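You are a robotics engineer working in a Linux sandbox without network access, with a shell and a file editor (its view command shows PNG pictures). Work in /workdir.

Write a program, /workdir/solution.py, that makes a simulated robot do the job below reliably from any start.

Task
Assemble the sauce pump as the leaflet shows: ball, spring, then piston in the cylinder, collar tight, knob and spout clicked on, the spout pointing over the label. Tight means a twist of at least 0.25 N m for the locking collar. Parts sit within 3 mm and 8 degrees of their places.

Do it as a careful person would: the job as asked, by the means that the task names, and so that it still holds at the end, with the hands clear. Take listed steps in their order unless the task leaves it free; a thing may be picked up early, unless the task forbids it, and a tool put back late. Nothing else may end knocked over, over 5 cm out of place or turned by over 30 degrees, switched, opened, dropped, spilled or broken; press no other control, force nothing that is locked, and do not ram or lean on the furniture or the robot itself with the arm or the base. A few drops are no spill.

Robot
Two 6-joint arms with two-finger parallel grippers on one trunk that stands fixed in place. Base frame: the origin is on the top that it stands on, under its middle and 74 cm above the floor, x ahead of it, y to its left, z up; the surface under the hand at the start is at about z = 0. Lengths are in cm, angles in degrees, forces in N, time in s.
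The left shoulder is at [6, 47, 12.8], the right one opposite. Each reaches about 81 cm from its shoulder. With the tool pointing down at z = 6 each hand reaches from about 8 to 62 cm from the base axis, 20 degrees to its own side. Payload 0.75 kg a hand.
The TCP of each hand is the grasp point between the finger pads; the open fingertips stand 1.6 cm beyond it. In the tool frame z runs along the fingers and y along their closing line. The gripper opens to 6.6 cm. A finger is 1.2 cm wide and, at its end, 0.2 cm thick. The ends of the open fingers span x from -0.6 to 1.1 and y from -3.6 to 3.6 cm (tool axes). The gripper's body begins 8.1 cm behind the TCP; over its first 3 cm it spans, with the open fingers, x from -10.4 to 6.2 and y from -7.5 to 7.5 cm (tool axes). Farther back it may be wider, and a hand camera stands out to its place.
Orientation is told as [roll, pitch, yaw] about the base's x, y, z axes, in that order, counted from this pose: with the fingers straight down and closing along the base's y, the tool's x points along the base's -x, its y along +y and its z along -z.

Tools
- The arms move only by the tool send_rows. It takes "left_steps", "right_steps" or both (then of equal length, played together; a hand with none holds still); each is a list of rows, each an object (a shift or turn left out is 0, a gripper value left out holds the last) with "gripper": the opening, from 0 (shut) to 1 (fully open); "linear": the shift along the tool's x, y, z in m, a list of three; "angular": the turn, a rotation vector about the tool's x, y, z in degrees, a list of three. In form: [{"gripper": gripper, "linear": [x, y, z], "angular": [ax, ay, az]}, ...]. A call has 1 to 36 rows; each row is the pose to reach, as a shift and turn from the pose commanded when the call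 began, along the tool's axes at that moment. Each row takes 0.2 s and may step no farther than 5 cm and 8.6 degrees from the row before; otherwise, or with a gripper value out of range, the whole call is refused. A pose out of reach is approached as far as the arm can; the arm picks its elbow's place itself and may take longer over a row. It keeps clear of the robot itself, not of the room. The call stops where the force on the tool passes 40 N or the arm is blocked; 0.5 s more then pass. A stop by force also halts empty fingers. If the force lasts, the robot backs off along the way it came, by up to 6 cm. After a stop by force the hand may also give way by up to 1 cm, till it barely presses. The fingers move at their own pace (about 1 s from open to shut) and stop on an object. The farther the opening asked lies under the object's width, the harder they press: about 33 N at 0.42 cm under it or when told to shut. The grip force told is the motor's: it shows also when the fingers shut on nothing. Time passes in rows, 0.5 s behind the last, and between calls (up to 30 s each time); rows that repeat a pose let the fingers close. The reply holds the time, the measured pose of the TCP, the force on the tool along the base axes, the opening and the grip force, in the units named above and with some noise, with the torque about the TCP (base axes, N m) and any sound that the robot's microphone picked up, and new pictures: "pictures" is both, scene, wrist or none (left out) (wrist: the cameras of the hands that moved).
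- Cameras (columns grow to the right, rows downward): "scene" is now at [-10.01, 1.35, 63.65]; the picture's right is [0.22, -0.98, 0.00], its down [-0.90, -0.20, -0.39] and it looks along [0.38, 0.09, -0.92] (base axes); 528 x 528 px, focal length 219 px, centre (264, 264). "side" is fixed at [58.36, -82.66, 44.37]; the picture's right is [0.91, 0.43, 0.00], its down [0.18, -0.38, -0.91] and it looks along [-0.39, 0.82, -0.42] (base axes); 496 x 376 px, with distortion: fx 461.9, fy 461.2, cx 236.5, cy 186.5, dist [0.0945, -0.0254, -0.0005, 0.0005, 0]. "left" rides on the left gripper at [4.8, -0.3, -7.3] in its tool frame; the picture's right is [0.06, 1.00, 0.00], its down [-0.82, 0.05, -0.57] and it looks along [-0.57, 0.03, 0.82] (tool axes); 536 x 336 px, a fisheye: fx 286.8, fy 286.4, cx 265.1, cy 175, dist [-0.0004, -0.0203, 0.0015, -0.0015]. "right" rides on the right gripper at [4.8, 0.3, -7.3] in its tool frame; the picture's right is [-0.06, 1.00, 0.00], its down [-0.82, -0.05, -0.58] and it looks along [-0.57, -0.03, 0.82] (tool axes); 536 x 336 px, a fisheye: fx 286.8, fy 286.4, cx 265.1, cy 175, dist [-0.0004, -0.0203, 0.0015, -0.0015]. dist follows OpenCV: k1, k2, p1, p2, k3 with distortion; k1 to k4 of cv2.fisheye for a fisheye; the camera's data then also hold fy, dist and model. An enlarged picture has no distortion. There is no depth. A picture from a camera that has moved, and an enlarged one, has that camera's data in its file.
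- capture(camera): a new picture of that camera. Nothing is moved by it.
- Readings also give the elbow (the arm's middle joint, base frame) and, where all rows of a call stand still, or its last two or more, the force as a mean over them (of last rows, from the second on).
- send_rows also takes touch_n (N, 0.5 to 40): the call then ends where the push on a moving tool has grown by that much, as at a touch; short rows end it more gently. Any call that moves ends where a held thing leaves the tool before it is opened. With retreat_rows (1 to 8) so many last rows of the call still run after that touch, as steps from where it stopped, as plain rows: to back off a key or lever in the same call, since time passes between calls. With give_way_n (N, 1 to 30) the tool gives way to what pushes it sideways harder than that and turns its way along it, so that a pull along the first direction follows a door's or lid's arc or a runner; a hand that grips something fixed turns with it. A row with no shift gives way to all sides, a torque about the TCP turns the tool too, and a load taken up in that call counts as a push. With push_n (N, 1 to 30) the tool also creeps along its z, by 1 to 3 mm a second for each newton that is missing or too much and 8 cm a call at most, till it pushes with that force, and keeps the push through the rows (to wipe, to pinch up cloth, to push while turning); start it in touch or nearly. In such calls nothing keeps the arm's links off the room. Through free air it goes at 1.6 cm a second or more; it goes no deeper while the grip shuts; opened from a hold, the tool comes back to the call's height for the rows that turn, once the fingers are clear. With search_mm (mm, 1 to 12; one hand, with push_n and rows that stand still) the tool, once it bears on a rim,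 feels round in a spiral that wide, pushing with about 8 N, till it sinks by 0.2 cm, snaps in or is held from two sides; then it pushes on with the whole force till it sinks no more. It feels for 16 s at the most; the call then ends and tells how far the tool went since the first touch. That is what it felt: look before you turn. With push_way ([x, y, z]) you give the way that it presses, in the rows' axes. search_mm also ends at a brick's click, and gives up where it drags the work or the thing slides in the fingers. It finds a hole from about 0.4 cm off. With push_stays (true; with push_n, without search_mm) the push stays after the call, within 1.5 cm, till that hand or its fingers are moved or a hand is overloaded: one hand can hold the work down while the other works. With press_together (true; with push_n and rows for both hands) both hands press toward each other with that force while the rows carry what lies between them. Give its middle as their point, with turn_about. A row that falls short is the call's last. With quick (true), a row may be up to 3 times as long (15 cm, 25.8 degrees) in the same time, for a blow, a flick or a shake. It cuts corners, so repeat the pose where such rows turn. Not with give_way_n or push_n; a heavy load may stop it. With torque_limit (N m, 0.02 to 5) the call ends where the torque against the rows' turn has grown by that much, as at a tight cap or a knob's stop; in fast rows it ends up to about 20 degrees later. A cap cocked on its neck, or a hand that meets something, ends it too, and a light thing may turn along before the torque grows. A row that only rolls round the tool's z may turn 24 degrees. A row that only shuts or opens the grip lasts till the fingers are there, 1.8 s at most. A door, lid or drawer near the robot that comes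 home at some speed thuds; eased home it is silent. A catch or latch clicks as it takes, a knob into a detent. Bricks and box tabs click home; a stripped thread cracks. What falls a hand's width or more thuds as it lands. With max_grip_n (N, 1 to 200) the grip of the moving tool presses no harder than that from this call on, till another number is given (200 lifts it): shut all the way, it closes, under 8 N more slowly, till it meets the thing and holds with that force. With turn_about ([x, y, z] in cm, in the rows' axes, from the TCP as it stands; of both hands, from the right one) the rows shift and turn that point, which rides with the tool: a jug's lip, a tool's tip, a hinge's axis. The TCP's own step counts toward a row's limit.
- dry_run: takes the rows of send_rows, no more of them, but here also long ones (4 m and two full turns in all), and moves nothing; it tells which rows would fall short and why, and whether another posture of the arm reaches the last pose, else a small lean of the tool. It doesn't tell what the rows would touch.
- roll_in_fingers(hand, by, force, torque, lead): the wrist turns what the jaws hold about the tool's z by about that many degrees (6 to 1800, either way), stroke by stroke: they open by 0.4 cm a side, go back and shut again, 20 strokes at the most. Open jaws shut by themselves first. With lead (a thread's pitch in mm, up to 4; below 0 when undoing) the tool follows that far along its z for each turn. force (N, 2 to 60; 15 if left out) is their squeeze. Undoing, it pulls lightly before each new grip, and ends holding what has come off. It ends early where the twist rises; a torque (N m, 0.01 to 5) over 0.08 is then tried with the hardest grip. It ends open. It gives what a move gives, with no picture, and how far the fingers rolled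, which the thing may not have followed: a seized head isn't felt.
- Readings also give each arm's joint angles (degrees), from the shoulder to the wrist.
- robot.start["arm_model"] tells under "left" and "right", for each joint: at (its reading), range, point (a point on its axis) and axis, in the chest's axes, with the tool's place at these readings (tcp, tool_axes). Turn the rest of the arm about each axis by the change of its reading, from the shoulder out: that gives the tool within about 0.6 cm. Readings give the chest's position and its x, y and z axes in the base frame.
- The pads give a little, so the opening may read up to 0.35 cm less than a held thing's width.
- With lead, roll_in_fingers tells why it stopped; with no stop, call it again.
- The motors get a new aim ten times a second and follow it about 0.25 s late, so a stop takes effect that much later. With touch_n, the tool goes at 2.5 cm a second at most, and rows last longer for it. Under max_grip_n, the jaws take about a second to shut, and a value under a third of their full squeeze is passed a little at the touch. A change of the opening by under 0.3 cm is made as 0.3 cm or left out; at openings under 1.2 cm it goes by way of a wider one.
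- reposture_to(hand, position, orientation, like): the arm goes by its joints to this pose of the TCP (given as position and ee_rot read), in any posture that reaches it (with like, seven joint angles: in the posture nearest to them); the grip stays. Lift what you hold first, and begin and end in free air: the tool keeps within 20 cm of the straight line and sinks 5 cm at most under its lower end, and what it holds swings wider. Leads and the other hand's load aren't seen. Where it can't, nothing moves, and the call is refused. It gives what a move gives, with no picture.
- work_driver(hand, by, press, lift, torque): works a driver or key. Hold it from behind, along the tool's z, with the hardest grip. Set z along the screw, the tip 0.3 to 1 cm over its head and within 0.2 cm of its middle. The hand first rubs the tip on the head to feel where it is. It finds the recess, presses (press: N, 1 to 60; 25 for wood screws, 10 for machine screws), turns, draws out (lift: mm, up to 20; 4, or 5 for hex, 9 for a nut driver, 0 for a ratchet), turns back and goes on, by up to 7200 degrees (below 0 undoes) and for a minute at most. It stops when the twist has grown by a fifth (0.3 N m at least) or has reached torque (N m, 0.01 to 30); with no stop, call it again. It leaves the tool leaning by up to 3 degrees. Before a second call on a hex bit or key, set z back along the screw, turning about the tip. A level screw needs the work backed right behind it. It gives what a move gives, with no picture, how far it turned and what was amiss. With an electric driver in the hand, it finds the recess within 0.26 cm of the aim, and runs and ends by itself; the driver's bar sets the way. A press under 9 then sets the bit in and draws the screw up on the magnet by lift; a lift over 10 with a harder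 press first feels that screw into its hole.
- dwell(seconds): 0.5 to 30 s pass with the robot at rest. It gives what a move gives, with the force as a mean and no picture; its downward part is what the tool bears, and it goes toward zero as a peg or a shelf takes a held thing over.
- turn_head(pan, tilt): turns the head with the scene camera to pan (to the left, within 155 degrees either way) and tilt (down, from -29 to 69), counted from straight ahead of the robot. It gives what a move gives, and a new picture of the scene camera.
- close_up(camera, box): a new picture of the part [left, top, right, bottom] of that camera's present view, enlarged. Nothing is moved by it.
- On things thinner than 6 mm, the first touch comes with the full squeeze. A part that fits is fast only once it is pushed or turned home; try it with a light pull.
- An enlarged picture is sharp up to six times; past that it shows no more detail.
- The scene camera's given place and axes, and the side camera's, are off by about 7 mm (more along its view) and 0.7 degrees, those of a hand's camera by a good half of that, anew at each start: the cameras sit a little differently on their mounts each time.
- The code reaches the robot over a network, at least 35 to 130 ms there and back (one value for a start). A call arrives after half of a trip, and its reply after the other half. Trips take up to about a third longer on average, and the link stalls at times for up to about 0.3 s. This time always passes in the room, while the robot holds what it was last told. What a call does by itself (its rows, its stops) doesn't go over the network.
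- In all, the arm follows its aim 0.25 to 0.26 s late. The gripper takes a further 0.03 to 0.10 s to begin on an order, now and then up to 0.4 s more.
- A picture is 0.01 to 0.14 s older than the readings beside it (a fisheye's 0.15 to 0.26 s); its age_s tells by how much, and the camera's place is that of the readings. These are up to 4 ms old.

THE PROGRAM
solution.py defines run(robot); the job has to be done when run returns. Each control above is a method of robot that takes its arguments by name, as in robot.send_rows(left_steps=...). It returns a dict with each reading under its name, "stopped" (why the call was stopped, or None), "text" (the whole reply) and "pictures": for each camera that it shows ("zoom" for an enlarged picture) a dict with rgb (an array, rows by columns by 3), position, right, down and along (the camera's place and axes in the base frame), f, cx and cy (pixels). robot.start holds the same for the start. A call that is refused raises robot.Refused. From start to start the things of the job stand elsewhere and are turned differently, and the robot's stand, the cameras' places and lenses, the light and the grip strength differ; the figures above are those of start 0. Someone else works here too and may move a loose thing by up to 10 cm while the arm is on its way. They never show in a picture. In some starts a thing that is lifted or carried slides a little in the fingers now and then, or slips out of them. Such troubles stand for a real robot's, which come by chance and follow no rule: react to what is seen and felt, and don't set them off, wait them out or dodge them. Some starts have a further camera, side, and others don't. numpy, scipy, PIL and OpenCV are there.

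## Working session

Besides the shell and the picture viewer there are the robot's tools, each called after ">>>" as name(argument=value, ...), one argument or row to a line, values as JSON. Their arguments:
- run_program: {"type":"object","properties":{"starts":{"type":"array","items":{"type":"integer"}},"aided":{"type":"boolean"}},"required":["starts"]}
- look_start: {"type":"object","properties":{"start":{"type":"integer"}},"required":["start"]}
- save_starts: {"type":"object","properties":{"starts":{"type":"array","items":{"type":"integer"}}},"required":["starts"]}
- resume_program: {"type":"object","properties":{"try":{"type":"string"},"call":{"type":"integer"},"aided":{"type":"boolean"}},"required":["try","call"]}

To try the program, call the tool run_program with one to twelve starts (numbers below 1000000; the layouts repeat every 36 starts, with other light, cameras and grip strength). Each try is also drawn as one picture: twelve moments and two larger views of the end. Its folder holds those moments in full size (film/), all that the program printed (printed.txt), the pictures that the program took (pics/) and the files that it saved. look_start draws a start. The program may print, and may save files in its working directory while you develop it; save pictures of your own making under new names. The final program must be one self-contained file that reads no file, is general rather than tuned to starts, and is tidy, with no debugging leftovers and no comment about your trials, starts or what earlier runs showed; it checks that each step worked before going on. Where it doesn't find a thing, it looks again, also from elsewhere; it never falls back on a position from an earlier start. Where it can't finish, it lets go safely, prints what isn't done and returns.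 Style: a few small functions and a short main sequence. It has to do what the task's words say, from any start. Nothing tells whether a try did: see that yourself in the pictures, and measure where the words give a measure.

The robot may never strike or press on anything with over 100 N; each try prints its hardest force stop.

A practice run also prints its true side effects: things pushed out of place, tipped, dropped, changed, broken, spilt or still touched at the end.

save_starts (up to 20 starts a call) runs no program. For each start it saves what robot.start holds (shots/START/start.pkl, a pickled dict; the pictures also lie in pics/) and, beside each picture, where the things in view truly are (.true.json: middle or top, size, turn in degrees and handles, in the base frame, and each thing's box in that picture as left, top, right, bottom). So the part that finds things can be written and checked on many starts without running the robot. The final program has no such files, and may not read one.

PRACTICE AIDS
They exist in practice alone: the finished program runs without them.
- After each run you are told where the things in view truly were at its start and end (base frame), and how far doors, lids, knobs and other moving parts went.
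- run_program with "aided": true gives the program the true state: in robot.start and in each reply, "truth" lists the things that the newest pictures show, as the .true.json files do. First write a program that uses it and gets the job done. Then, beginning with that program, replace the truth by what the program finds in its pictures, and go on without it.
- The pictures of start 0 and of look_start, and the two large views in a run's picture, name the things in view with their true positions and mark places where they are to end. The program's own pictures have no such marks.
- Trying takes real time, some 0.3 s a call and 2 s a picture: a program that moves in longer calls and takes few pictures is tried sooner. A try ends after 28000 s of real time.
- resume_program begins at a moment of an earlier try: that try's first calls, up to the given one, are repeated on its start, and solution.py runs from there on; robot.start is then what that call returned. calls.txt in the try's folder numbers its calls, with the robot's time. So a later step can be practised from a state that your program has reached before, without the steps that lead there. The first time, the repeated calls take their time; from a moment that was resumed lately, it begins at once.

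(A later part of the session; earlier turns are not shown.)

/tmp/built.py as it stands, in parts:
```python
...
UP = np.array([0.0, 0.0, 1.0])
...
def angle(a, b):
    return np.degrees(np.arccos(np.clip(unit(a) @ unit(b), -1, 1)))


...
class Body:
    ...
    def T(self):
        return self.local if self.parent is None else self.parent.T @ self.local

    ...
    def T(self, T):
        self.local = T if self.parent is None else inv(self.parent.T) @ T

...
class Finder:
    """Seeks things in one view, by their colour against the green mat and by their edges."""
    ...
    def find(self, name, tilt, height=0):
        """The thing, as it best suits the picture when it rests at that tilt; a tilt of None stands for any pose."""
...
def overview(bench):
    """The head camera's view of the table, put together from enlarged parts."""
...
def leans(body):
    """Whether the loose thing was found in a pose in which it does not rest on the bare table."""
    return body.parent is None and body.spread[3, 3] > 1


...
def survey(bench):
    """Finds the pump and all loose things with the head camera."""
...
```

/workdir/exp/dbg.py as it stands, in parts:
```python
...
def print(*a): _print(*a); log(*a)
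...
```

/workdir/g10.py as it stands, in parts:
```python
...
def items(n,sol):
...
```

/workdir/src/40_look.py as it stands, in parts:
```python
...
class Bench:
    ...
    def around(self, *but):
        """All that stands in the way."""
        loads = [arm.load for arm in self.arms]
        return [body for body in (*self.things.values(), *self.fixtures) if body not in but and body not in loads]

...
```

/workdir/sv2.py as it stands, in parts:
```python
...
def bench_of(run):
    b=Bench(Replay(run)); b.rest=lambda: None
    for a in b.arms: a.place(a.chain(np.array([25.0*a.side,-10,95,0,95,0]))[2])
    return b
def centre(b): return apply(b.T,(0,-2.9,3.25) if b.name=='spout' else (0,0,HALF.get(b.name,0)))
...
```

```bash
cd /workdir; ls runs/060_start206/pics | grep png | tr '\n' ' ' | cut -c1-3500; echo; grep -n -E "close_up|capture" runs/060_start206/calls.txt | awk '{print NR": "$0}' | sed -n 30,110p | tr '\n' ';'; cat mont.py
```

```text
000_left.png 000_right.png 000_scene.png 000_side.png 011_scene.png 012_zoom.png 013_zoom.png 014_zoom.png 015_zoom.png 016_zoom.png 017_zoom.png 018_zoom.png 019_zoom.png 020_left.png 025_zoom.png 029_zoom.png 033_zoom.png 034_right.png 044_zoom.png 048_zoom.png 051_zoom.png 064_zoom.png 072_zoom.png 080_left.png 083_left.png 098_left.png 099_zoom.png 106_left.png 107_zoom.png 135_zoom.png 140_left.png 143_left.png 155_left.png 156_zoom.png 163_left.png 164_zoom.png 179_zoom.png 190_zoom.png 193_zoom.png 207_zoom.png 208_zoom.png 217_zoom.png 218_zoom.png 254_zoom.png 258_zoom.png 261_zoom.png 273_zoom.png 274_zoom.png 279_zoom.png 280_zoom.png 299_zoom.png 306_zoom.png 308_zoom.png 322_zoom.png 323_zoom.png 329_zoom.png 330_zoom.png 349_zoom.png 359_zoom.png 361_zoom.png 374_zoom.png 375_zoom.png 385_zoom.png 386_zoom.png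 405_zoom.png 407_zoom.png 420_zoom.png 421_zoom.png 422_zoom.png 423_zoom.png 424_zoom.png 425_zoom.png 426_zoom.png 427_zoom.png 430_zoom.png 433_zoom.png 438_zoom.png 439_zoom.png 440_zoom.png 441_zoom.png 442_zoom.png 443_zoom.png 444_zoom.png 445_zoom.png 451_zoom.png 463_zoom.png 464_zoom.png 465_zoom.png 466_zoom.png 467_zoom.png 468_zoom.png 469_zoom.png 470_zoom.png 476_zoom.png 479_zoom.png 482_zoom.png 484_zoom.png 486_zoom.png 492_right.png 495_right.png 498_right.png 500_right.png 508_left.png 510_left.png 513_left.png 515_left.png 526_zoom.png 527_zoom.png 528_zoom.png 529_zoom.png 530_zoom.png 531_zoom.png 532_zoom.png 533_zoom.png 537_zoom.png 539_zoom.png 543_zoom.png 548_zoom.png 554_zoom.png 556_zoom.png 560_right.png 564_right.png 567_right.png 569_right.png 577_left.png 579_left.png 582_left.png 584_left.png 595_zoom.png 596_zoom.png 597_zoom.png 598_zoom.png 599_zoom.png 600_zoom.png 601_zoom.png 602_zoom.png 608_zoom.png 611_zoom.png 614_zoom.png 616_zoom.png 619_zoom.png 625_right.png 628_right.png 631_right.png 641_zoom.png 652_zoom.png 653_zoom.png 654_zoom.png 655_zoom.png 656_zoom.png 657_zoom.png 658_zoom.png 659_zoom.png 666_zoom.png 669_zoom.png 671_zoom.png 681_zoom.png 683_right.png 685_right.png 690_right.png 693_right.png 696_right.png 698_right.png 705_left.png 709_left.png 711_left.png 714_left.png 725_zoom.png 726_zoom.png 727_zoom.png 728_zoom.png 729_zoom.png 730_zoom.png 731_zoom.png 732_zoom.png 739_zoom.png 742_zoom.png 744_zoom.png 746_left.png 758_zoom.png 759_zoom.png 760_zoom.png 761_zoom.png 762_zoom.png 763_zoom.png 764_zoom.png 765_zoom.png 772_zoom.png 775_zoom.png 777_zoom.png 780_left.png 782_left.png 788_right.png 791_right.png 795_right.png 798_right.png 805_left.png 807_left.png 810_left.png 813_zoom.png 824_zoom.png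 825_zoom.png 826_zoom.png 827_zoom.png 828_zoom.png 829_zoom.png 830_zoom.png 831_zoom.png 

30: 136:136 229.7 s capture;31: 137:137 229.8 s close_up;32: 151:151 246.4 s close_up;33: 160:160 269.4 s close_up;34: 163:163 271.6 s close_up;35: 176:176 290.6 s close_up;36: 177:177 290.6 s close_up;37: 185:185 299.7 s close_up;38: 186:186 299.7 s close_up;39: 220:220 329.5 s close_up;40: 224:224 339.0 s close_up;41: 227:227 341.1 s close_up;42: 238:238 356.7 s close_up;43: 239:239 356.7 s close_up;44: 244:244 362.2 s close_up;45: 245:245 362.2 s close_up;46: 262:262 395.9 s close_up;47: 268:268 409.5 s close_up;48: 270:270 411.1 s close_up;49: 283:283 434.7 s close_up;50: 284:284 434.8 s close_up;51: 290:290 443.5 s close_up;52: 291:291 443.5 s close_up;53: 309:309 467.2 s close_up;54: 318:318 488.3 s close_up;55: 320:320 490.4 s close_up;56: 332:332 512.2 s close_up;57: 333:333 512.3 s close_up;58: 343:343 524.5 s close_up;59: 344:344 524.6 s close_up;60: 362:362 544.9 s close_up;61: 364:364 548.9 s close_up;62: 376:376 570.8 s close_up;63: 377:377 570.8 s close_up;64: 378:378 570.9 s close_up;65: 379:379 570.9 s close_up;66: 380:380 571.0 s close_up;67: 381:381 571.0 s close_up;68: 382:382 571.0 s close_up;69: 383:383 571.1 s close_up;70: 386:386 579.0 s close_up;71: 389:389 585.6 s close_up;72: 393:393 595.3 s close_up;73: 394:394 595.4 s close_up;74: 395:395 595.4 s close_up;75: 396:396 595.5 s close_up;76: 397:397 595.5 s close_up;77: 398:398 595.6 s close_up;78: 399:399 595.6 s close_up;79: 400:400 595.7 s close_up;80: 406:406 611.0 s close_up;81: 417:417 628.8 s close_up;82: 418:418 628.9 s close_up;83: 419:419 628.9 s close_up;84: 420:420 629.0 s close_up;85: 421:421 629.0 s close_up;86: 422:422 629.1 s close_up;87: 423:423 629.1 s close_up;88: 424:424 629.1 s close_up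;89: 430:430 652.2 s close_up;90: 433:433 657.6 s close_up;91: 435:435 660.5 s close_up;92: 437:437 668.2 s close_up;93: 439:439 674.5 s close_up;94: 445:445 693.4 s capture;95: 447:447 702.1 s capture;96: 450:450 713.1 s capture;97: 452:452 723.1 s capture;98: 459:459 745.3 s capture;99: 461:461 755.8 s capture;100: 464:464 765.5 s capture;101: 466:466 773.3 s capture;102: 476:476 793.2 s close_up;103: 477:477 793.3 s close_up;104: 478:478 793.3 s close_up;105: 479:479 793.4 s close_up;106: 480:480 793.4 s close_up;107: 481:481 793.5 s close_up;108: 482:482 793.5 s close_up;109: 483:483 793.6 s close_up;110: 487:487 804.1 s close_up;import sys,glob
from PIL import Image, ImageDraw
def mont(files,cols=3,scale=1.0,out='v.png'):
    ims=[Image.open(f).convert('RGB') for f in files]
    w=max(i.width for i in ims); h=max(i.height for i in ims)
    rows=(len(ims)+cols-1)//cols
    M=Image.new('RGB',(w*cols,h*rows))
    for k,(i,f) in enumerate(zip(ims,files)):
        ImageDraw.Draw(i).text((3,3),f.split('/')[-1],fill=(255,255,0))
        M.paste(i,((k%cols)*w,(k//cols)*h))
    if scale!=1: M=M.resize((int(M.width*scale),int(M.height*scale)),Image.LANCZOS)
    M.save(out)
if __name__=='__main__':
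    mont(sys.argv[3:],int(sys.argv[1]),float(sys.argv[2]))
```

```bash
cd /workdir/runs/060_start206/pics; python3 /workdir/mont.py 4 0.7 299_zoom.png 306_zoom.png 308_zoom.png 322_zoom.png 323_zoom.png 329_zoom.png 330_zoom.png 349_zoom.png 359_zoom.png 361_zoom.png 374_zoom.png 375_zoom.png 385_zoom.png 386_zoom.png 405_zoom.png 407_zoom.png; mv v.png /workdir/v.png; sed -n 283,366p ../calls.txt | tr '\n' ';'
```

```text
283 434.7 s close_up;284 434.8 s close_up;285 440.4 s send_rows;286 441.2 s send_rows;287 441.9 s send_rows;288 442.7 s send_rows;289 443.4 s send_rows;290 443.5 s close_up;291 443.5 s close_up;292 448.8 s send_rows;293 449.5 s send_rows;294 450.3 s send_rows;295 451.0 s send_rows;296 451.8 s send_rows;297 452.5 s send_rows;298 453.3 s send_rows;299 454.0 s send_rows;300 454.9 s send_rows;301 455.7 s send_rows;302 456.5 s send_rows;303 457.2 s send_rows;304 458.0 s send_rows;305 459.4 s send_rows;306 460.7 s send_rows;307 464.1 s send_rows;308 467.2 s send_rows;309 467.2 s close_up;310 469.0 s send_rows;311 472.3 s send_rows;312 475.7 s send_rows;313 479.0 s send_rows;314 479.8 s send_rows;315 483.2 s send_rows;316 486.5 s send_rows;317 488.3 s send_rows;318 488.3 s close_up;319 490.4 s send_rows;320 490.4 s close_up;321 492.1 s send_rows;322 492.9 s send_rows;323 493.6 s send_rows;324 494.4 s send_rows;325 495.1 s send_rows;326 496.3 s send_rows;327 497.6 s send_rows;328 502.1 s send_rows;329 505.5 s send_rows;330 508.8 s send_rows;331 512.2 s send_rows;332 512.2 s close_up;333 512.3 s close_up;334 518.4 s send_rows;335 519.2 s send_rows;336 520.0 s send_rows;337 520.7 s send_rows;338 521.5 s send_rows;339 522.2 s send_rows;340 523.0 s send_rows;341 523.7 s send_rows;342 524.5 s send_rows;343 524.5 s close_up;344 524.6 s close_up;345 528.4 s send_rows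;346 529.2 s send_rows;347 529.9 s send_rows;348 530.7 s send_rows;349 531.4 s send_rows;350 532.2 s send_rows;351 533.1 s send_rows;352 533.9 s send_rows;353 534.6 s send_rows;354 535.4 s send_rows;355 536.1 s send_rows;356 536.9 s send_rows;357 537.6 s send_rows;358 538.4 s send_rows;359 540.0 s send_rows;360 541.4 s send_rows;361 544.9 s send_rows;362 544.9 s close_up;363 548.9 s send_rows;364 548.9 s close_up;365 551.0 s send_rows;366 552.3 s send_rows;
```

View /workdir/v.png

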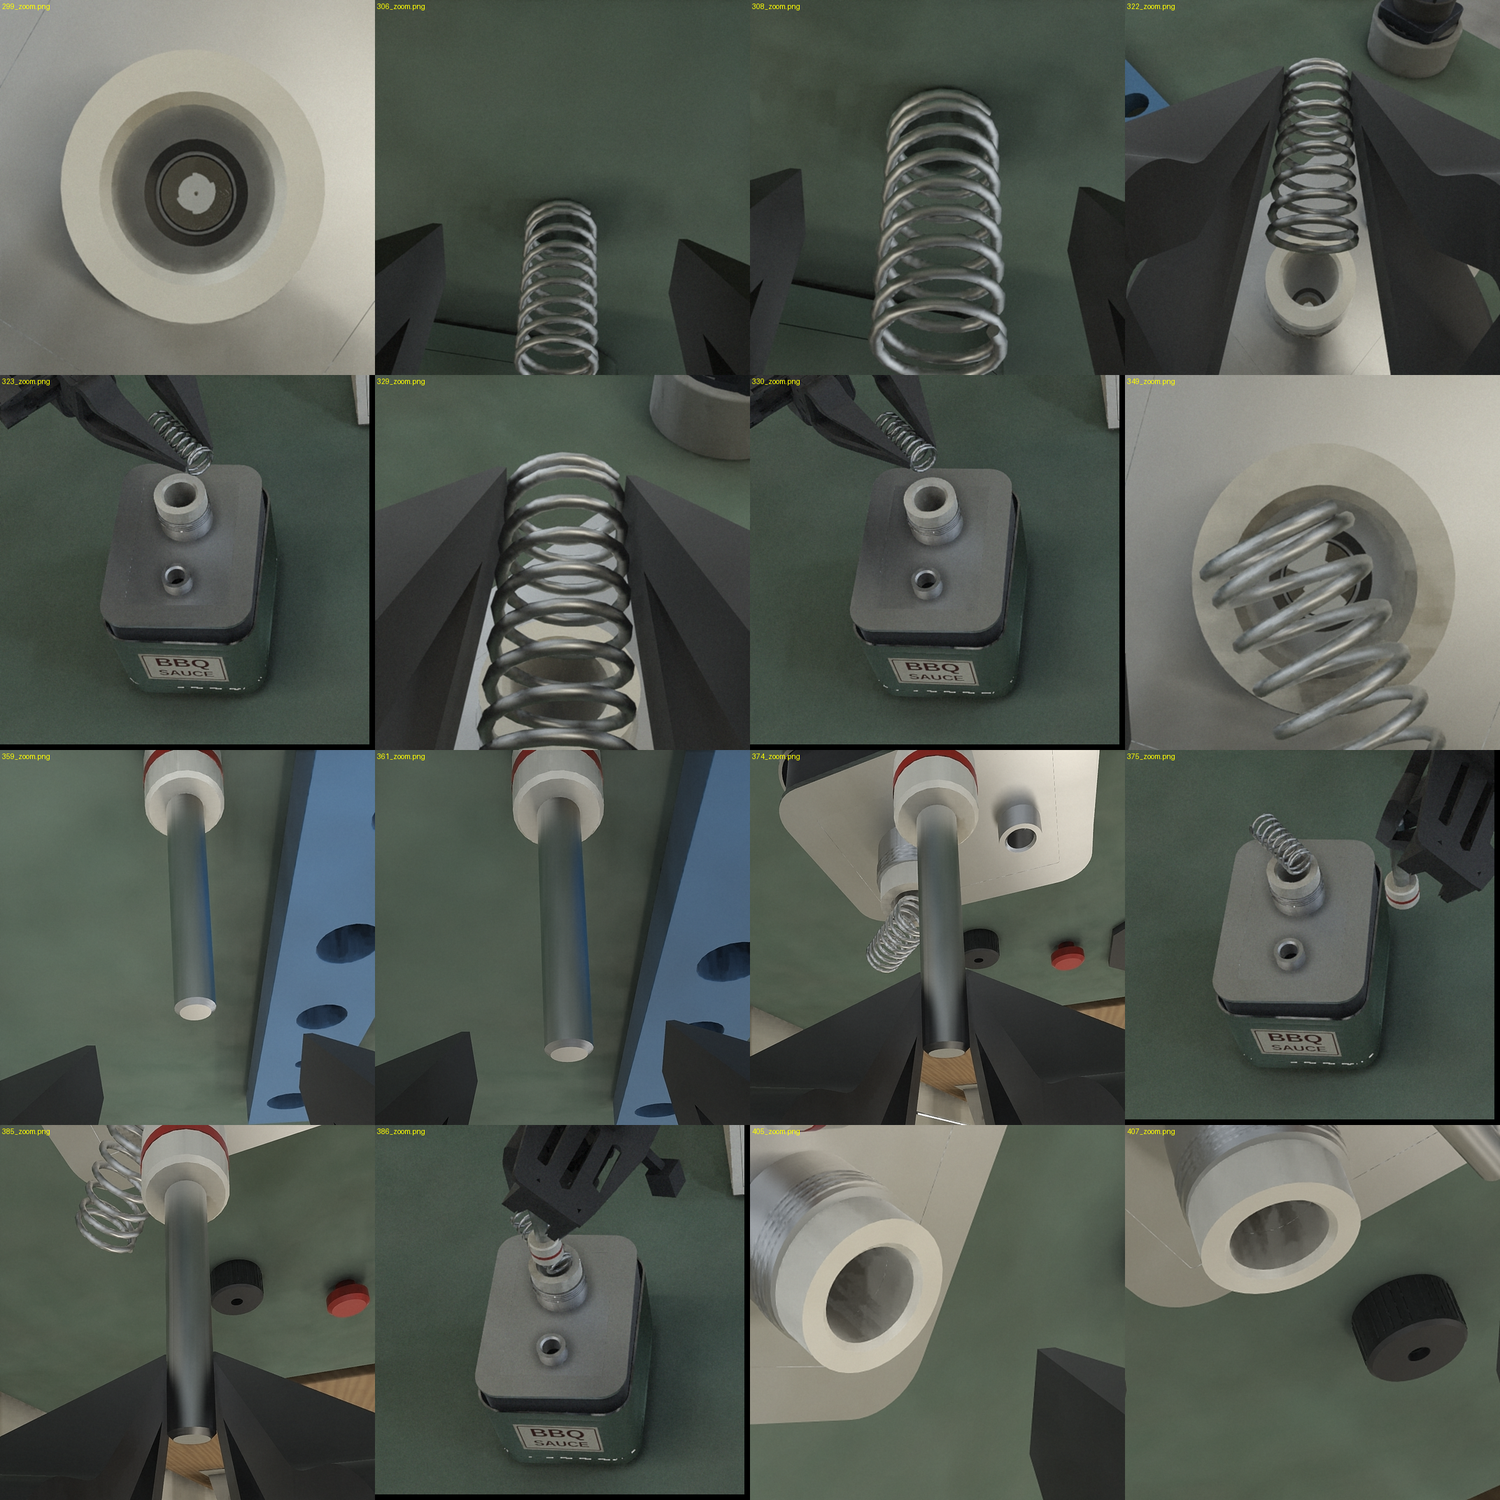

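```bash
cd /workdir; cat sv2.py; echo ------; cat sv3.py; echo -----; cat exp/dbg.py; cat rs.sh; cat ed.py
```

```text
# replay the first survey of runs:  sv2.py run...
from fake import *
class Replay:
    Refused=RuntimeError
    def __init__(s,run):
        s.start=pickle.load(open(f'/workdir/shots/{int(run.split("start")[1])%36}/start.pkl','rb')); fs=sorted(glob.glob(f'runs/{run}/pics/*.png'))
        k=next(i for i,f in enumerate(fs) if 'scene' in f and not os.path.basename(f).startswith('000')); s.scene=loadpic(fs[k]); s.tiles=[loadpic(f) for f in fs[k+1:k+9]]; s.k=0
    def turn_head(s,**k): return dict(pictures=dict(scene=s.scene))
    def close_up(s,**k): s.k+=1; return dict(pictures=dict(zoom=s.tiles[(s.k-1)%8]))
def bench_of(run):
    b=Bench(Replay(run)); b.rest=lambda: None
    for a in b.arms: a.place(a.chain(np.array([25.0*a.side,-10,95,0,95,0]))[2])
    return b
def centre(b): return apply(b.T,(0,-2.9,3.25) if b.name=='spout' else (0,0,HALF.get(b.name,0)))
def report(b,run):
    T=truths(int(run.split('start')[1])); E={n:(centre(x)-T[n]['centre'])[:2] for n,x in b.things.items() if n in T}; med=np.median(list(E.values()),0); o=''
    for n in LOOKS:
        if n not in b.things: o+=f'{n}:NONE '; continue
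        e=np.linalg.norm(E[n]-med) if n in E else 0
        o+=f'{n[:3]}{b[n].score:.2f}'+'*'*bool(leans(b[n]))+(f'(E{e:.1f})' if e>1.5 else '')+' '
    x=b['lid']; y=Finder(overview(b),[o for o in b.around(x)]); s=[y.rate('lid',x.T@about(2,a),ON_TABLE).score for a in (0,180)]
    return o+f'flip{(s[0]-s[1])/s[0]:.2f}'+' WRONGWAY'*int(abs(wrap(yaw_of(x.T)-T['lid']['yaw']))>90)
def one(run):
    b=bench_of(run); t0=time.process_time(); survey(b); print(run,f'{time.process_time()-t0:.0f}s',report(b,run),flush=True)
    v=overview(b); return overlay(v,list(b.things.values()),scale=1)
if __name__=='__main__':
    from multiprocessing import Pool
    ims=Pool(2).map(one,sys.argv[1:],1)
    if len(ims)<3: tile(ims,1,1400)
------
from sv2 import *
def safe(r):
    try: one(r)
    except (IndexError,StopIteration): pass
if __name__=='__main__':
    from multiprocessing import Pool
    Pool(2).map(safe,sys.argv[1:],1)
-----

import pickle, time, os, sys, traceback
np.set_printoptions(precision=2,suppress=True,linewidth=200)
TN={'sauce pump stand':'stand','sauce jar':'jar','pump lid':'lid','pump cylinder':'cylinder','valve ball':'ball','pump spring':'spring','pump piston':'piston','locking collar':'collar','plunger knob':'knob','pump spout':'spout','leaflet':'leaflet'}
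LOG=open('log.txt','w'); _print=print
def log(*a): _print(*a,file=LOG,flush=True)
def print(*a): _print(*a); log(*a)
class Spy:
    def __init__(s,robot): s.r=robot; s.start=robot.start; s.Refused=robot.Refused; s.truth={}; s.n=0; s.pics=0; s.eat(robot.start); s.last=robot.start
    def eat(s,r):
        for t in r.get('truth') or []:
            if t['name'] in TN: s.truth[TN[t['name']]]=t
    def __getattr__(s,k):
        f=getattr(s.r,k)
        def g(**kw):
            r=f(**kw); s.n+=1; s.pics+=len(r.get('pictures') or {})
            if r.get('pictures'): s.eat(r)
            if 'clock' in r: s.last=r
            odd={a:b for a,b in r.items() if not(a.startswith(('left','right','chest','head')) or a in('text','clock','truth','pictures','arm_model','taken') or 'times;' in a or a.startswith(('stops so','stopped in'))) and b is not None}
            if odd: log('   !',s.n,k,str(odd).replace('; the commanded pose is now the measured one',''))
            return r
        return g
HALF=dict(leaflet=13.2,stand=4.25,jar=4.3,lid=1.55,cylinder=5.4,ball=0.8,spring=2.4,piston=3.9,collar=1.4,knob=1.35)
def centre(b): return apply(b.T,(0,-2.9,3.25) if b.name=='spout' else (0,0,HALF.get(b.name,0)))
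LOOKED=[]
_look=look; _fit=fit; LAST={}
def fit(views,bodies,others=(),reach=0.6,moved=0):
    r=_fit(views,bodies,others,reach,moved)
    LAST['fit']=(views,bodies,[v.trace(b,[*bodies,*others])[1] for v in views[:1] for b in bodies] if views[0].rgb.shape[1]<1200 else []); return r
def look(bench,arm,*groups,**kw):
    h0=arm.hand.T.copy(); t0=time.process_time(); bodies=[b for g in groups for b in g]
    pre=strip(bench,False); pre['hands']={a.name:(a.hand.T.copy(),a.width,a.hand.spread) for a in bench.arms}; LAST.clear(); hs=arm.doubt()
    r=_look(bench,arm,*groups,**kw); k=len(LOOKED); LOOKED.append(1)
    if not LAST: log(' look',k,'nothing in view'); return r
    v=LAST['fit'][0][0]; pic=dict(v.picture); pic['rgb']=cv2.imencode('.jpg',v.rgb,[1,97])[1]
    pickle.dump(dict(pre=pre,arm=arm.name,pic=pic,local=v.local,doubt=hs,groups=[[b.name for b in g] for g in groups],truth=dict(bench.robot.truth),ok=bool(r),kw=kw),open(f'look{k:03d}.pkl','wb'))
    views,bs,U=LAST['fit']; im=views[0].rgb.copy()
    for j,uv in enumerate(U):
        for u in uv: cv2.circle(im,tuple(np.rint(u*16).astype(int).tolist()),8,[(255,0,255),(255,255,0),(0,255,255),(255,128,0)][j%4],-1,cv2.LINE_AA,4)
    cv2.imwrite(f'look{k:03d}.jpg',im[...,::-1],[1,85])
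    if len(views)>1:
        v=views[1]; im=v.rgb.copy(); pic=dict(v.picture); pic['rgb']=cv2.imencode('.jpg',v.rgb,[1,97])[1]; pickle.dump(dict(pic=pic,head=bench.head.T,q=arm.q),open(f'head{k:03d}.pkl','wb'))
        for j,b in enumerate(bs):
            for u in v.trace(b,[*bs,*bench.near(arm,bs),arm.bulk()])[1]: cv2.circle(im,tuple(np.rint(u*16).astype(int).tolist()),8,[(255,0,255),(255,255,0),(0,255,255),(255,128,0)][j%4],-1,cv2.LINE_AA,4)
        cv2.imwrite(f'head{k:03d}.jpg',im[...,::-1],[1,85])
    tr=bench.robot.truth
    log(f' look{k} #{bench.robot.n} {sys._getframe(1).f_code.co_name} {arm.name[0]} {"ok" if r else "FAIL"} hand{offset(h0,arm.hand.T)}',' '.join(f'{b.name}:{b.match:.2f}/{b.seen}'+(f'{centre(b)-tr[b.name]["centre"]}t{angle(b.T[:3,2],UP):.0f}/{tr[b.name]["tilt"]}' if b.name in tr else '') for b in bodies if b.seen))
    return r
def strip(bench,full=True):
    nm=lambda b: None if b is None else next((a.name for a in bench.arms if a.hand is b),b.name)
    d=dict(things={n:(b.local,b.spread,nm(b.parent),b.step) for n,b in bench.things.items()})
    if full: d.update(arms=[{k:(nm(v) if k=='load' else v) for k,v in a.__dict__.items() if k not in('robot','hand','reply','q','read','base','limits')} for a in bench.arms],start=START.get('s'),fitted=list(bench.fitted),head=bench.head and bench.head.T,scene=bench.scene and bench.scene.picture)
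    return d
START={}
def restore(robot,path):
    d=pickle.load(open(path,'rb')); now=robot.start; robot.start=d['start']; START['s']=d['start']; bench=_Bench(robot)
    for n,(T,sp,par,step) in d['things'].items(): bench.things[n]=Body(n,MODELS[n],T,sp,step=step)
    look_up={**bench.things,**{a.name:a.hand for a in bench.arms},None:None}
    for n,(T,sp,par,step) in d['things'].items(): bench[n].parent=look_up[par]
    for a,s in zip(bench.arms,d['arms']): a.__dict__.update({k:v for k,v in s.items() if k!='limits'}); a.load=look_up[s['load']]; a.q=None; a.note(now)
    bench.fitted=d.get('fitted') or ['stand']+[n for n in SEATS if n in bench.things and bench[n].parent]
    if d['head'] is not None: bench.head=Body('head',[],d['head']); bench.scene=View(d.get('scene') or robot.capture(camera='scene')['pictures']['scene'],bench.head,np.eye(4))
    return bench
_Bench=Bench
_send=Arm.send; _rows=Arm.rows
def rows(self,rows,**o):
    p0=self.hand.T.copy(); LAST['rows']=rows; r=_rows(self,rows,**o)
    if 'push_n' in o or 'torque_limit' in o or sys._getframe(1).f_code.co_name in('roll','grip'):
        log(f'    #{self.robot.n} {self.name[0]} {sys._getframe(1).f_code.co_name} {dict((k,v) for k,v in o.items() if k!="push_way")} moved{offset(p0,self.hand.T)} z{self.hand.p[2]:.2f} F{r[self.name+"_ft_force"]} Mz{r[self.name+"_ft_torque"][2]} w{self.width}')
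    return r
Arm.rows=rows
JOINTS=[]
def torques(arm):
    r=arm.robot.last; F=np.array(r[arm.name+'_ft_force']); M=np.array(r[arm.name+'_ft_torque']); e,w,t=arm.chain(arm.q); ax=e[:3,1]; w4=w@about(2,arm.q[3])
    return np.array([(np.cross((t[:3,3]-p)/100,F)+M)@a for p,a in ((arm.shoulder,UP),(arm.shoulder,ax),(e[:3,3],ax),(w[:3,3],w[:3,2]),(w[:3,3],w4[:3,1]),(t[:3,3],t[:3,2]))])
def send(self,path,**o):
    T=self.true(path[-1]); q0=self.q; read=self.read; r=_send(self,path,**o)
    JOINTS.append(dict(n=self.robot.n,arm=self.name,q0=q0,path=np.array(path),q=self.q,cmd=np.array([self.joints(read@frame(np.array(x['linear'])*100,turn(*x['angular']))) for x in LAST['rows']]),clock=r['clock'],load=self.load and self.load.name,who=sys._getframe(2).f_code.co_name))
    log(f'    #{self.robot.n} {self.name[0]} {sys._getframe(3).f_code.co_name}.{sys._getframe(2).f_code.co_name} rows{len(path)} miss{offset(T,self.hand.T)} p{self.hand.p} F{r[self.name+"_ft_force"]} w{self.width}')
    return r
Arm.send=send
_persist=persist; _plan=plan; _survey=survey; _pick=pick; _inspect=inspect; _shift=plan_shift; _run=run
def rel(bench,n):
    tr=bench.robot.truth
    return f'{n}{tr[n]["centre"]}y{tr[n]["yaw"]}t{tr[n]["tilt"]}' if n in tr else ''
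DONE=[]
def persist(bench,step,*args):
    tag='_'.join([step.__name__,*args])
    if RESUME and tag in SKIP: return True
    def wrapped(b,*a):
        try: step(b,*a)
        except Exception: log(traceback.format_exc(limit=-3)); raise
    r=_persist(bench,wrapped,*args); DONE.append(tag); d=strip(bench); d['done']=list(SKIP)+DONE
    pickle.dump(d,open(f'ck_{tag}.pkl','wb')); pickle.dump(JOINTS,open('joints.pkl','wb'))
    log('==',tag,r,'call',bench.robot.n,'pics',bench.robot.pics,'clock',bench.robot.last['clock'],'cpu',round(time.process_time()),*[rel(bench,n) for n in args])
    return r
def pick(bench,part,choice):
    c,arm,g,route,seq=choice
    if arm: log('  pick',part.name,arm.name,route,f'cost {c:.1f} w{g[1]} lean {angle((part.T@g[0])[:3,2],-UP):.0f}',arm.aim(part.T@g[0]).round())
    return _pick(bench,part,choice)
def survey(bench):
    _survey(bench); tr=bench.robot.truth
    log('  survey #',bench.robot.n,' '.join(f'{n}:{b.score:.2f}'+(f'{(centre(b)-tr[n]["centre"]).round(1)}' if n in tr else '') for n,b in bench.things.items() if not b.parent))
def inspect(bench,part,height):
    r='?'
    try: r=_inspect(bench,part,height)
    finally: log('  inspect',part.name,r,part.local[:3,3]-SEATS[part.name][1],round(yaw_of(part.local),1),rel(bench,part.name))
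    return r
_into=look_into
def look_into(bench,part):
    r=_into(bench,part); v=LAST['fit'][0][0]; c=bench['cylinder']
    log('  look_into',part.name,r,apply(inv(c.T),v.eye),[round(float(np.median(v.colours(v.project(apply(c.T,MODELS["cylinder"][0].ring(a,z,36)[0]))).mean(1)))) for a,z in((0.3,1.9),(0.95,2.4),(1.11,8.5))]); return r
def plan_shift(bench):
    r=_shift(bench); log('  shift',r[0],[b.name for b in r[1]],bench['stand'].p); return r
RESUME=None; SKIP=[]
def run(robot):
    global Bench
    robot=Spy(robot); START['s']=robot.start
    if RESUME:
        SKIP.extend(pickle.load(open(RESUME,'rb'))['done']); Bench=type('B',(),{'__new__':lambda c,r: restore(r,RESUME),'rest':_Bench.rest})
    try: _run(robot)
    except Exception: print(traceback.format_exc(limit=-4))
    robot.capture(camera='scene'); tr=robot.truth
    if 'stand' in tr:
        S=frame([*tr['stand']['centre'][:2],0],turn(z=tr['stand']['yaw'])); out=[]
        for n,c in dict(jar=(0,0,5.7),lid=(0,0,10.9),cylinder=(0,1.8,8.2),ball=(0,1.8,4),spring=(0,1.8,7.6),piston=(0,1.8,13.9),collar=(0,1.8,12.8),knob=(0,1.8,18.1),spout=(0,-6.5,13.5)).items():
            if n in tr:
                d=apply(inv(S),tr[n]['centre'])-c; y=wrap(tr[n]['yaw']-tr['stand']['yaw'],180 if n=='jar' else 360)*(n in('jar','lid','spout')); t=tr[n]['tilt']*(n!='ball')
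                if np.linalg.norm(d)>0.25 or abs(y)>3 or t>2: out.append(f'{n}{d.round(1)}y{y:.0f}t{t}')
        log('FINAL',*out)
_lar=look_all_round; _carve=carve
def carve(finders,body):
    LAST['finders']=finders; KEEP['f']=finders; KEEP['m']=[f.view.mount.T.copy() for f in finders]; return _carve(finders,body)
KEEP={}
def look_all_round(bench,part):
    KEEP.clear(); T0=part.T.copy(); pre=strip(bench,False); r=_lar(bench,part); tr=bench.robot.truth; n=bench.robot.n
    if KEEP:
        vs=[]
        for f,m in zip(KEEP['f'],KEEP['m']):
            pic=dict(f.view.picture); pic['rgb']=cv2.imencode('.jpg',f.view.rgb,[1,97])[1]; vs.append(dict(pic=pic,T=m,doubt=f.view.mount.spread,local=f.view.local,w=bench.arms[0].width))
        pickle.dump(dict(pre=pre,name=part.name,views=vs,truth=dict(tr)),open(f'round{n:03d}.pkl','wb'))
    log(f'  all_round #{n} {part.name} {r} views {len(KEEP.get("f",[]))}',f'{centre(part)-tr[part.name]["centre"]}t{angle(part.T[:3,2],UP):.0f}/{tr[part.name]["tilt"]}' if part.name in tr else '')
    return r
#!/bin/bash
# build for a resume: rs.sh RUN TAG
cd /workdir; echo "RESUME='/workdir/runs/$1/ck_$2.pkl'" > /tmp/resume.py; shift; shift; ./mk.sh /tmp/resume.py "$@"
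def sub(f,a,b):
    f='/workdir/'+f; s=open(f).read(); assert s.count(a)==1,(f,a,s.count(a)); open(f,'w').write(s.replace(a,b))
```

```bash
cd /workdir; cat fake.py | head -60; OMP_NUM_THREADS=1 python3 sv2.py 060_start206
```

```text
# offline stand-in for the robot: serves a saved mosaic, for testing survey() and the planners
from dev import *
import dev, tr, time
HALF=dict(stand=4.25,jar=4.3,lid=1.55,cylinder=5.4,ball=0.8,spring=2.4,piston=3.9,collar=1.4,knob=1.35,leaflet=13.2)
class Fake:
    Refused=RuntimeError
    def __init__(s,start,d=None): s.start=pickle.load(open(f'/workdir/shots/{start%36}/start.pkl','rb')); s.d=d; s.k=0
    def dec(s,p): return dict(p,rgb=cv2.imdecode(p['rgb'],1))
    def turn_head(s,**k): return dict(pictures=dict(scene=s.dec(s.d['scene'])))
    def close_up(s,**k): s.k+=1; return dict(pictures=dict(zoom=s.dec(s.d['tiles'][(s.k-1)%8])))
def parked(start,d=None):
    b=Bench(Fake(start,d))
    for a in b.arms: a.place(a.chain(np.array([25.0*a.side,-10,95,0,95,0]))[2])
    return b
def truths(s): return {NAMES[k]:t for k,t in tr.truth(s%36).items() if k in NAMES}
def true_bench(s):
    b=parked(s); odd=pickle.load(open('/workdir/odd.pkl','rb')) if os.path.exists('/workdir/odd.pkl') else {}
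    for n,t in truths(s).items():
        c=np.array(t['centre'],float)
        if n=='spout': R=turn(z=t['yaw']+180)@turn(y=-t['tilt']); T=frame(c-R@[0,-2.9,3.25],R); T=odd.get(s%36,raised(T,-apply(T,thing(n).hull())[:,2].min()))
        else: T=frame(c*[1,1,0]+(2*UP if n=='ball' else 0),turn(z=t['yaw']))
        b.things[n]=thing(n,T)
        if n=='ball': b.things['rack']=thing('rack',frame(c*[1,1,0]+[0,0.5,0],turn(z=-90)))
    return b
060_start206 17s lea0.57 rac0.79 jar0.42 lid0.75 sta0.54 kno0.74 col0.68 cyl0.61 pis0.62 spr0.33 bal0.42 spo0.62 flip0.20
```

View /workdir/v.png

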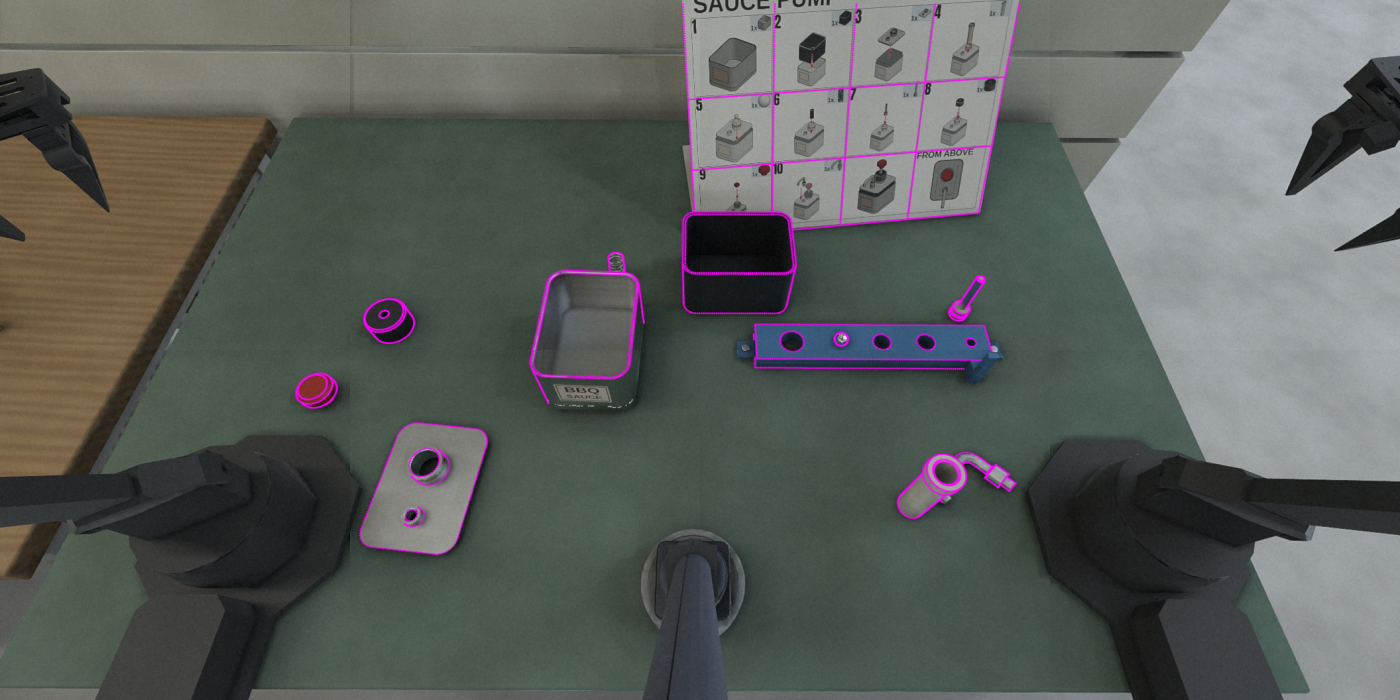

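```bash
cd /workdir; cat > t206.py <<'E'
from sv2 import *
b=bench_of('060_start206'); survey(b); s=b['spring']; print(s.score,centre(s),angle(s.T[:3,2],UP),s.T[:3,2],leans(s))
v=overview(b); f=Finder(v,[*b.around(s)])
for t in (0,90,None):
    x=f.find('spring',t); print(t,x.score,x.match,x.seen,centre(x),angle(x.T[:3,2],UP))
E
OMP_NUM_THREADS=1 python3 t206.py; sed -n 255,283p runs/060_start206/calls.txt | tr '\n' ';'; cat runs/060_start206/pics/306_zoom.json;  cat runs/060_start206/pics/308_zoom.json; cat dev.py
```

```text
0.33450672 [40.46 11.11  0.97] 90.00163034672117 [ 0.99  0.16 -0.  ] False
0 0.28426185 0.587536900088508 113 [39.56 10.89  2.25] 0.013014705353306384
90 0.33450672 0.7701729690136759 57 [40.46 11.11  0.97] 90.00163034672117
None 0.48675972 0.6465348461903074 118 [40.31 11.04  2.38] 155.33050355920776
255 379.3 s send_rows;256 382.7 s send_rows;257 384.0 s send_rows;258 387.4 s send_rows;259 390.7 s send_rows;260 394.1 s send_rows;261 395.8 s send_rows;262 395.9 s close_up;263 397.9 s send_rows;264 401.2 s send_rows;265 404.6 s send_rows;266 407.9 s send_rows;267 409.5 s send_rows;268 409.5 s close_up;269 411.0 s send_rows;270 411.1 s close_up;271 412.4 s send_rows;272 413.1 s send_rows;273 413.9 s send_rows;274 414.6 s send_rows;275 415.4 s send_rows;276 416.1 s send_rows;277 417.1 s send_rows;278 419.5 s send_rows;279 425.2 s send_rows;280 428.6 s send_rows;281 431.9 s send_rows;282 434.7 s send_rows;283 434.7 s close_up;{"position": [51.37, 12.94, 12.44], "right": [0.2227, -0.9746, -0.0265], "down": [-0.5325, -0.1445, 0.834], "along": [-0.8166, -0.1716, -0.5511], "f": 853.4, "cx": 277.0, "cy": 495.0, "age_s": 0.184}{"position": [47.83, 13.12, 10.16], "right": [0.3071, -0.9514, -0.0208], "down": [-0.5211, -0.1864, 0.8329], "along": [-0.7963, -0.2449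, -0.5531], "f": 1004.1, "cx": 286.1, "cy": 447.8, "age_s": 0.183}import glob,pickle,json,sys,os
def load(extra=''):
    src=''.join(open(f).read() for f in sorted(glob.glob('/workdir/src/[0-9]*.py')))
    open('/tmp/built.py','w').write(src)
    g={}; exec(compile(src,'/tmp/built.py','exec'),g); return g
globals().update({k:v for k,v in load().items() if not k.startswith('__')})
from PIL import Image
NAMES={'sauce pump stand':'stand','sauce jar':'jar','pump lid':'lid','pump cylinder':'cylinder','valve ball':'ball','pump spring':'spring','pump piston':'piston','locking collar':'collar','plunger knob':'knob','pump spout':'spout','leaflet':'leaflet'}
def camT(pic):
    R=np.column_stack([pic['right'],pic['down'],pic['along']]); u,s,vt=np.linalg.svd(R)
    return frame(pic['position'],u@vt)
def fitted(view,bodies,others=(),size=320,step=None,margin=0.08):
    U=[view.trace(b,[*bodies,*others],step)[1] for b in bodies]; A=np.vstack(U)
    if not len(A): return cv2.resize(view.rgb,(size,size))
    c=(A.min(0)+A.max(0))/2; k=size/(np.ptp(A,axis=0).max()*(1+2*margin)+6)
    M=np.array([[k,0,size/2-k*c[0]],[0,k,size/2-k*c[1]]]); im=cv2.warpAffine(view.rgb,M,(size,size),flags=cv2.INTER_CUBIC)
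    for j,uv in enumerate(U):
        for u in uv*k+M[:,2]: cv2.circle(im,tuple(np.rint(u*16).astype(int).tolist()),6,[(255,0,255),(255,255,0),(0,255,255),(255,128,0)][j%4],-1,cv2.LINE_AA,4)
    return im
def overlay(view,bodies,others=(),scale=1,crop=False,step=None):
    im=cv2.resize(view.rgb,None,fx=scale,fy=scale,interpolation=cv2.INTER_CUBIC); U=[]
    for b in bodies:
        P,uv,n=view.trace(b,[*bodies,*others],step); U.append(uv)
        for u in (uv+0.5)*scale-0.5: cv2.circle(im,tuple(np.rint(u*16).astype(int).tolist()),12,(255,0,255),-1,cv2.LINE_AA,4)
    if crop and len(np.vstack(U)):
        U=np.vstack(U); a=np.maximum((U.min(0)-12)*scale,0).astype(int); b=((U.max(0)+12)*scale).astype(int); im=im[a[1]:b[1],a[0]:b[0]]
    return im
def tile(ims,cols=3,size=None,out='/workdir/v.png',labels=None):
    if size: ims=[cv2.resize(i,None,fx=size/max(i.shape[:2]),fy=size/max(i.shape[:2]),interpolation=cv2.INTER_AREA if max(i.shape[:2])>size else cv2.INTER_CUBIC) for i in ims]
    h=max(i.shape[0] for i in ims); w=max(i.shape[1] for i in ims); rows=(len(ims)+cols-1)//cols
    M=np.zeros((rows*h,cols*w,3),np.uint8)
    for k,i in enumerate(ims):
        M[k//cols*h:k//cols*h+i.shape[0],k%cols*w:k%cols*w+i.shape[1]]=i
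        if labels: cv2.putText(M,str(labels[k]),(k%cols*w+3,k//cols*h+12),0,0.42,(255,255,0),1,cv2.LINE_AA)
    Image.fromarray(M).save(out)
np.set_printoptions(precision=2,suppress=True,linewidth=170)
def rectify(view,T,xr,yr,k=60,grid=1.0):
    """plane spanned by T's first two axes; x right, y up"""
    xs=np.arange(xr[0],xr[1],1/k); ys=np.arange(yr[1],yr[0],-1/k); X,Y=np.meshgrid(xs,ys)
    uv=view.project(apply(T,np.stack([X,Y,0*X],-1))).astype(np.float32)
    im=cv2.remap(view.rgb,uv,None,cv2.INTER_CUBIC); o=im.copy()
    for x in np.arange(np.ceil(xr[0]),xr[1],grid): u=int(round((x-xr[0])*k)); cv2.line(o,(u,0),(u,im.shape[0]),(255,255,0),1); cv2.putText(im,f'{x:g}',(u+2,12),0,0.4,(255,255,255)); cv2.putText(o,f'{x:g}',(u+2,12),0,0.4,(255,255,255))
    for y in np.arange(np.ceil(yr[0]),yr[1],grid): u=int(round((yr[1]-y)*k)); cv2.line(o,(0,u),(im.shape[1],u),(255,255,0),1); cv2.putText(im,f'{y:g}',(2,u-2),0,0.4,(255,255,255)); cv2.putText(o,f'{y:g}',(2,u-2),0,0.4,(255,255,255))
    return cv2.addWeighted(im,0.65,o,0.35,0)
def loadpic(path):
    p=json.load(open(path[:-4]+'.json')); p={k:(np.array(v) if isinstance(v,list) else v) for k,v in p.items()}; p['rgb']=np.array(Image.open(path).convert('RGB')); return p
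def rotm(rpy): return Rotation.from_euler('xyz',rpy,degrees=True).as_matrix()@TOOL_DOWN
```

```bash
cd /workdir; cat relook.py; grep -h -E "look[0-9]+ .*(insert|close_on).* spring:" runs/05[3-9]_*/log.txt | sed -E 's/.* (insert|close_on) . (ok|FAIL).* spring:([0-9.]+)\/([0-9]+).*/\1 \2 \3/' | python3 -c "
import sys,numpy as np,collections
d=collections.defaultdict(list)
for l in sys.stdin:
    a,b,c=l.split(); d[a].append(float(c))
for k,v in d.items(): print(k,len(v),np.percentile(v,[0,2,5,25,50,75,100]))
"; grep -h "look_into" runs/05[3-9]_*/log.txt | grep -v "look[0-9]" | head -12; df -h /workdir | tail -1
```

```text
from dev import *
import dev
def loadlook(path,G=None):
    G=G or vars(dev)
    d=pickle.load(open(path,'rb')); pre=d['pre']; pic=dict(d['pic']); pic['rgb']=cv2.imdecode(pic['rgb'],1)
    B=G['Body']; hands={n:B('hand',G['fingers'](w),T.copy(),step=0.15) for n,(T,w,_) in pre['hands'].items()}
    things={n:B(n,G['MODELS'][n],T.copy(),sp,step=st) for n,(T,sp,par,st) in pre['things'].items()}
    lu={**things,**hands,None:None}
    for n,(T,sp,par,st) in pre['things'].items(): things[n].parent=lu[par]
    hand=hands[d['arm']]; hand.spread=d['doubt']
    view=G['View'](pic,hand,d['local']); groups=[[things[n] for n in g] for g in d['groups']]
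    bodies=[b for g in groups for b in g]; P=np.vstack([b.corners() for b in bodies])
    others=[hand]+[t for t in things.values() if t.gap(P).min()<10]
    return view,groups,bodies,others,d
def redo(path,G=None,jit=None):
    G=G or vars(dev)
    view,groups,bodies,others,d=loadlook(path,G)
    if jit is not None: view.mount.T=nudged(view.mount.T,np.linalg.cholesky(view.mount.spread)@jit)
    for g in groups: G['slide'](view,g,others)
    G['fit']([view],bodies,others)
    return view,bodies,others,d
def reheld(view,bodies,G=None):
    G=G or vars(dev)
    class A: pass
    for b in bodies:
        if b.parent is view.mount: a=A(); a.load=b; a.hand=view.mount; G['held'](a)
close_on 120 [0.42   0.4738 0.5    0.57   0.6    0.63   0.77  ]
insert 120 [0.35   0.4176 0.4395 0.49   0.52   0.56   0.63  ]
  look_into ball True [ 0.04  0.48 23.55] [144, 35, 99]
    #299 l look_into.move rows1 miss[-0.02 -0.18  0.06  0.24 -0.13 -0.32] p[31.8  11.79 19.11] F[-6.0, 10.3, -4.4] w3.81
    #300 l look_into.move rows1 miss[ 0.11 -0.13 -0.05  0.05 -0.03 -0.09] p[31.93 11.83 19.  ] F[7.1, -14.2, 3.5] w3.81
  look_into spring True [ 0.06  0.01 23.53] [125, 107, 102]
  look_into ball True [-0.54  0.13 25.28] [115, 28, 90]
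    #310 r look_into.move rows1 miss[ 0.05  0.03 -0.14 -0.13  0.21 -0.29] p[26.53 -4.24 19.23] F[10.2, 13.5, 3.6] w3.83
  look_into spring True [-0.04  0.08 25.09] [109, 83, 80]
  look_into ball True [-0.01  0.1  24.94] [71, 29, 58]
  look_into spring True [ 0.26  0.14 24.04] [61, 56, 64]
  look_into ball True [ 0.25  0.45 24.57] [78, 23, 70]
  look_into spring True [ 0.08  0.32 25.4 ] [65, 57, 71]
  look_into ball True [-0.11 -0.18 25.28] [73, 24, 56]
/dev/vda        252G   17G   65G  21% /
```

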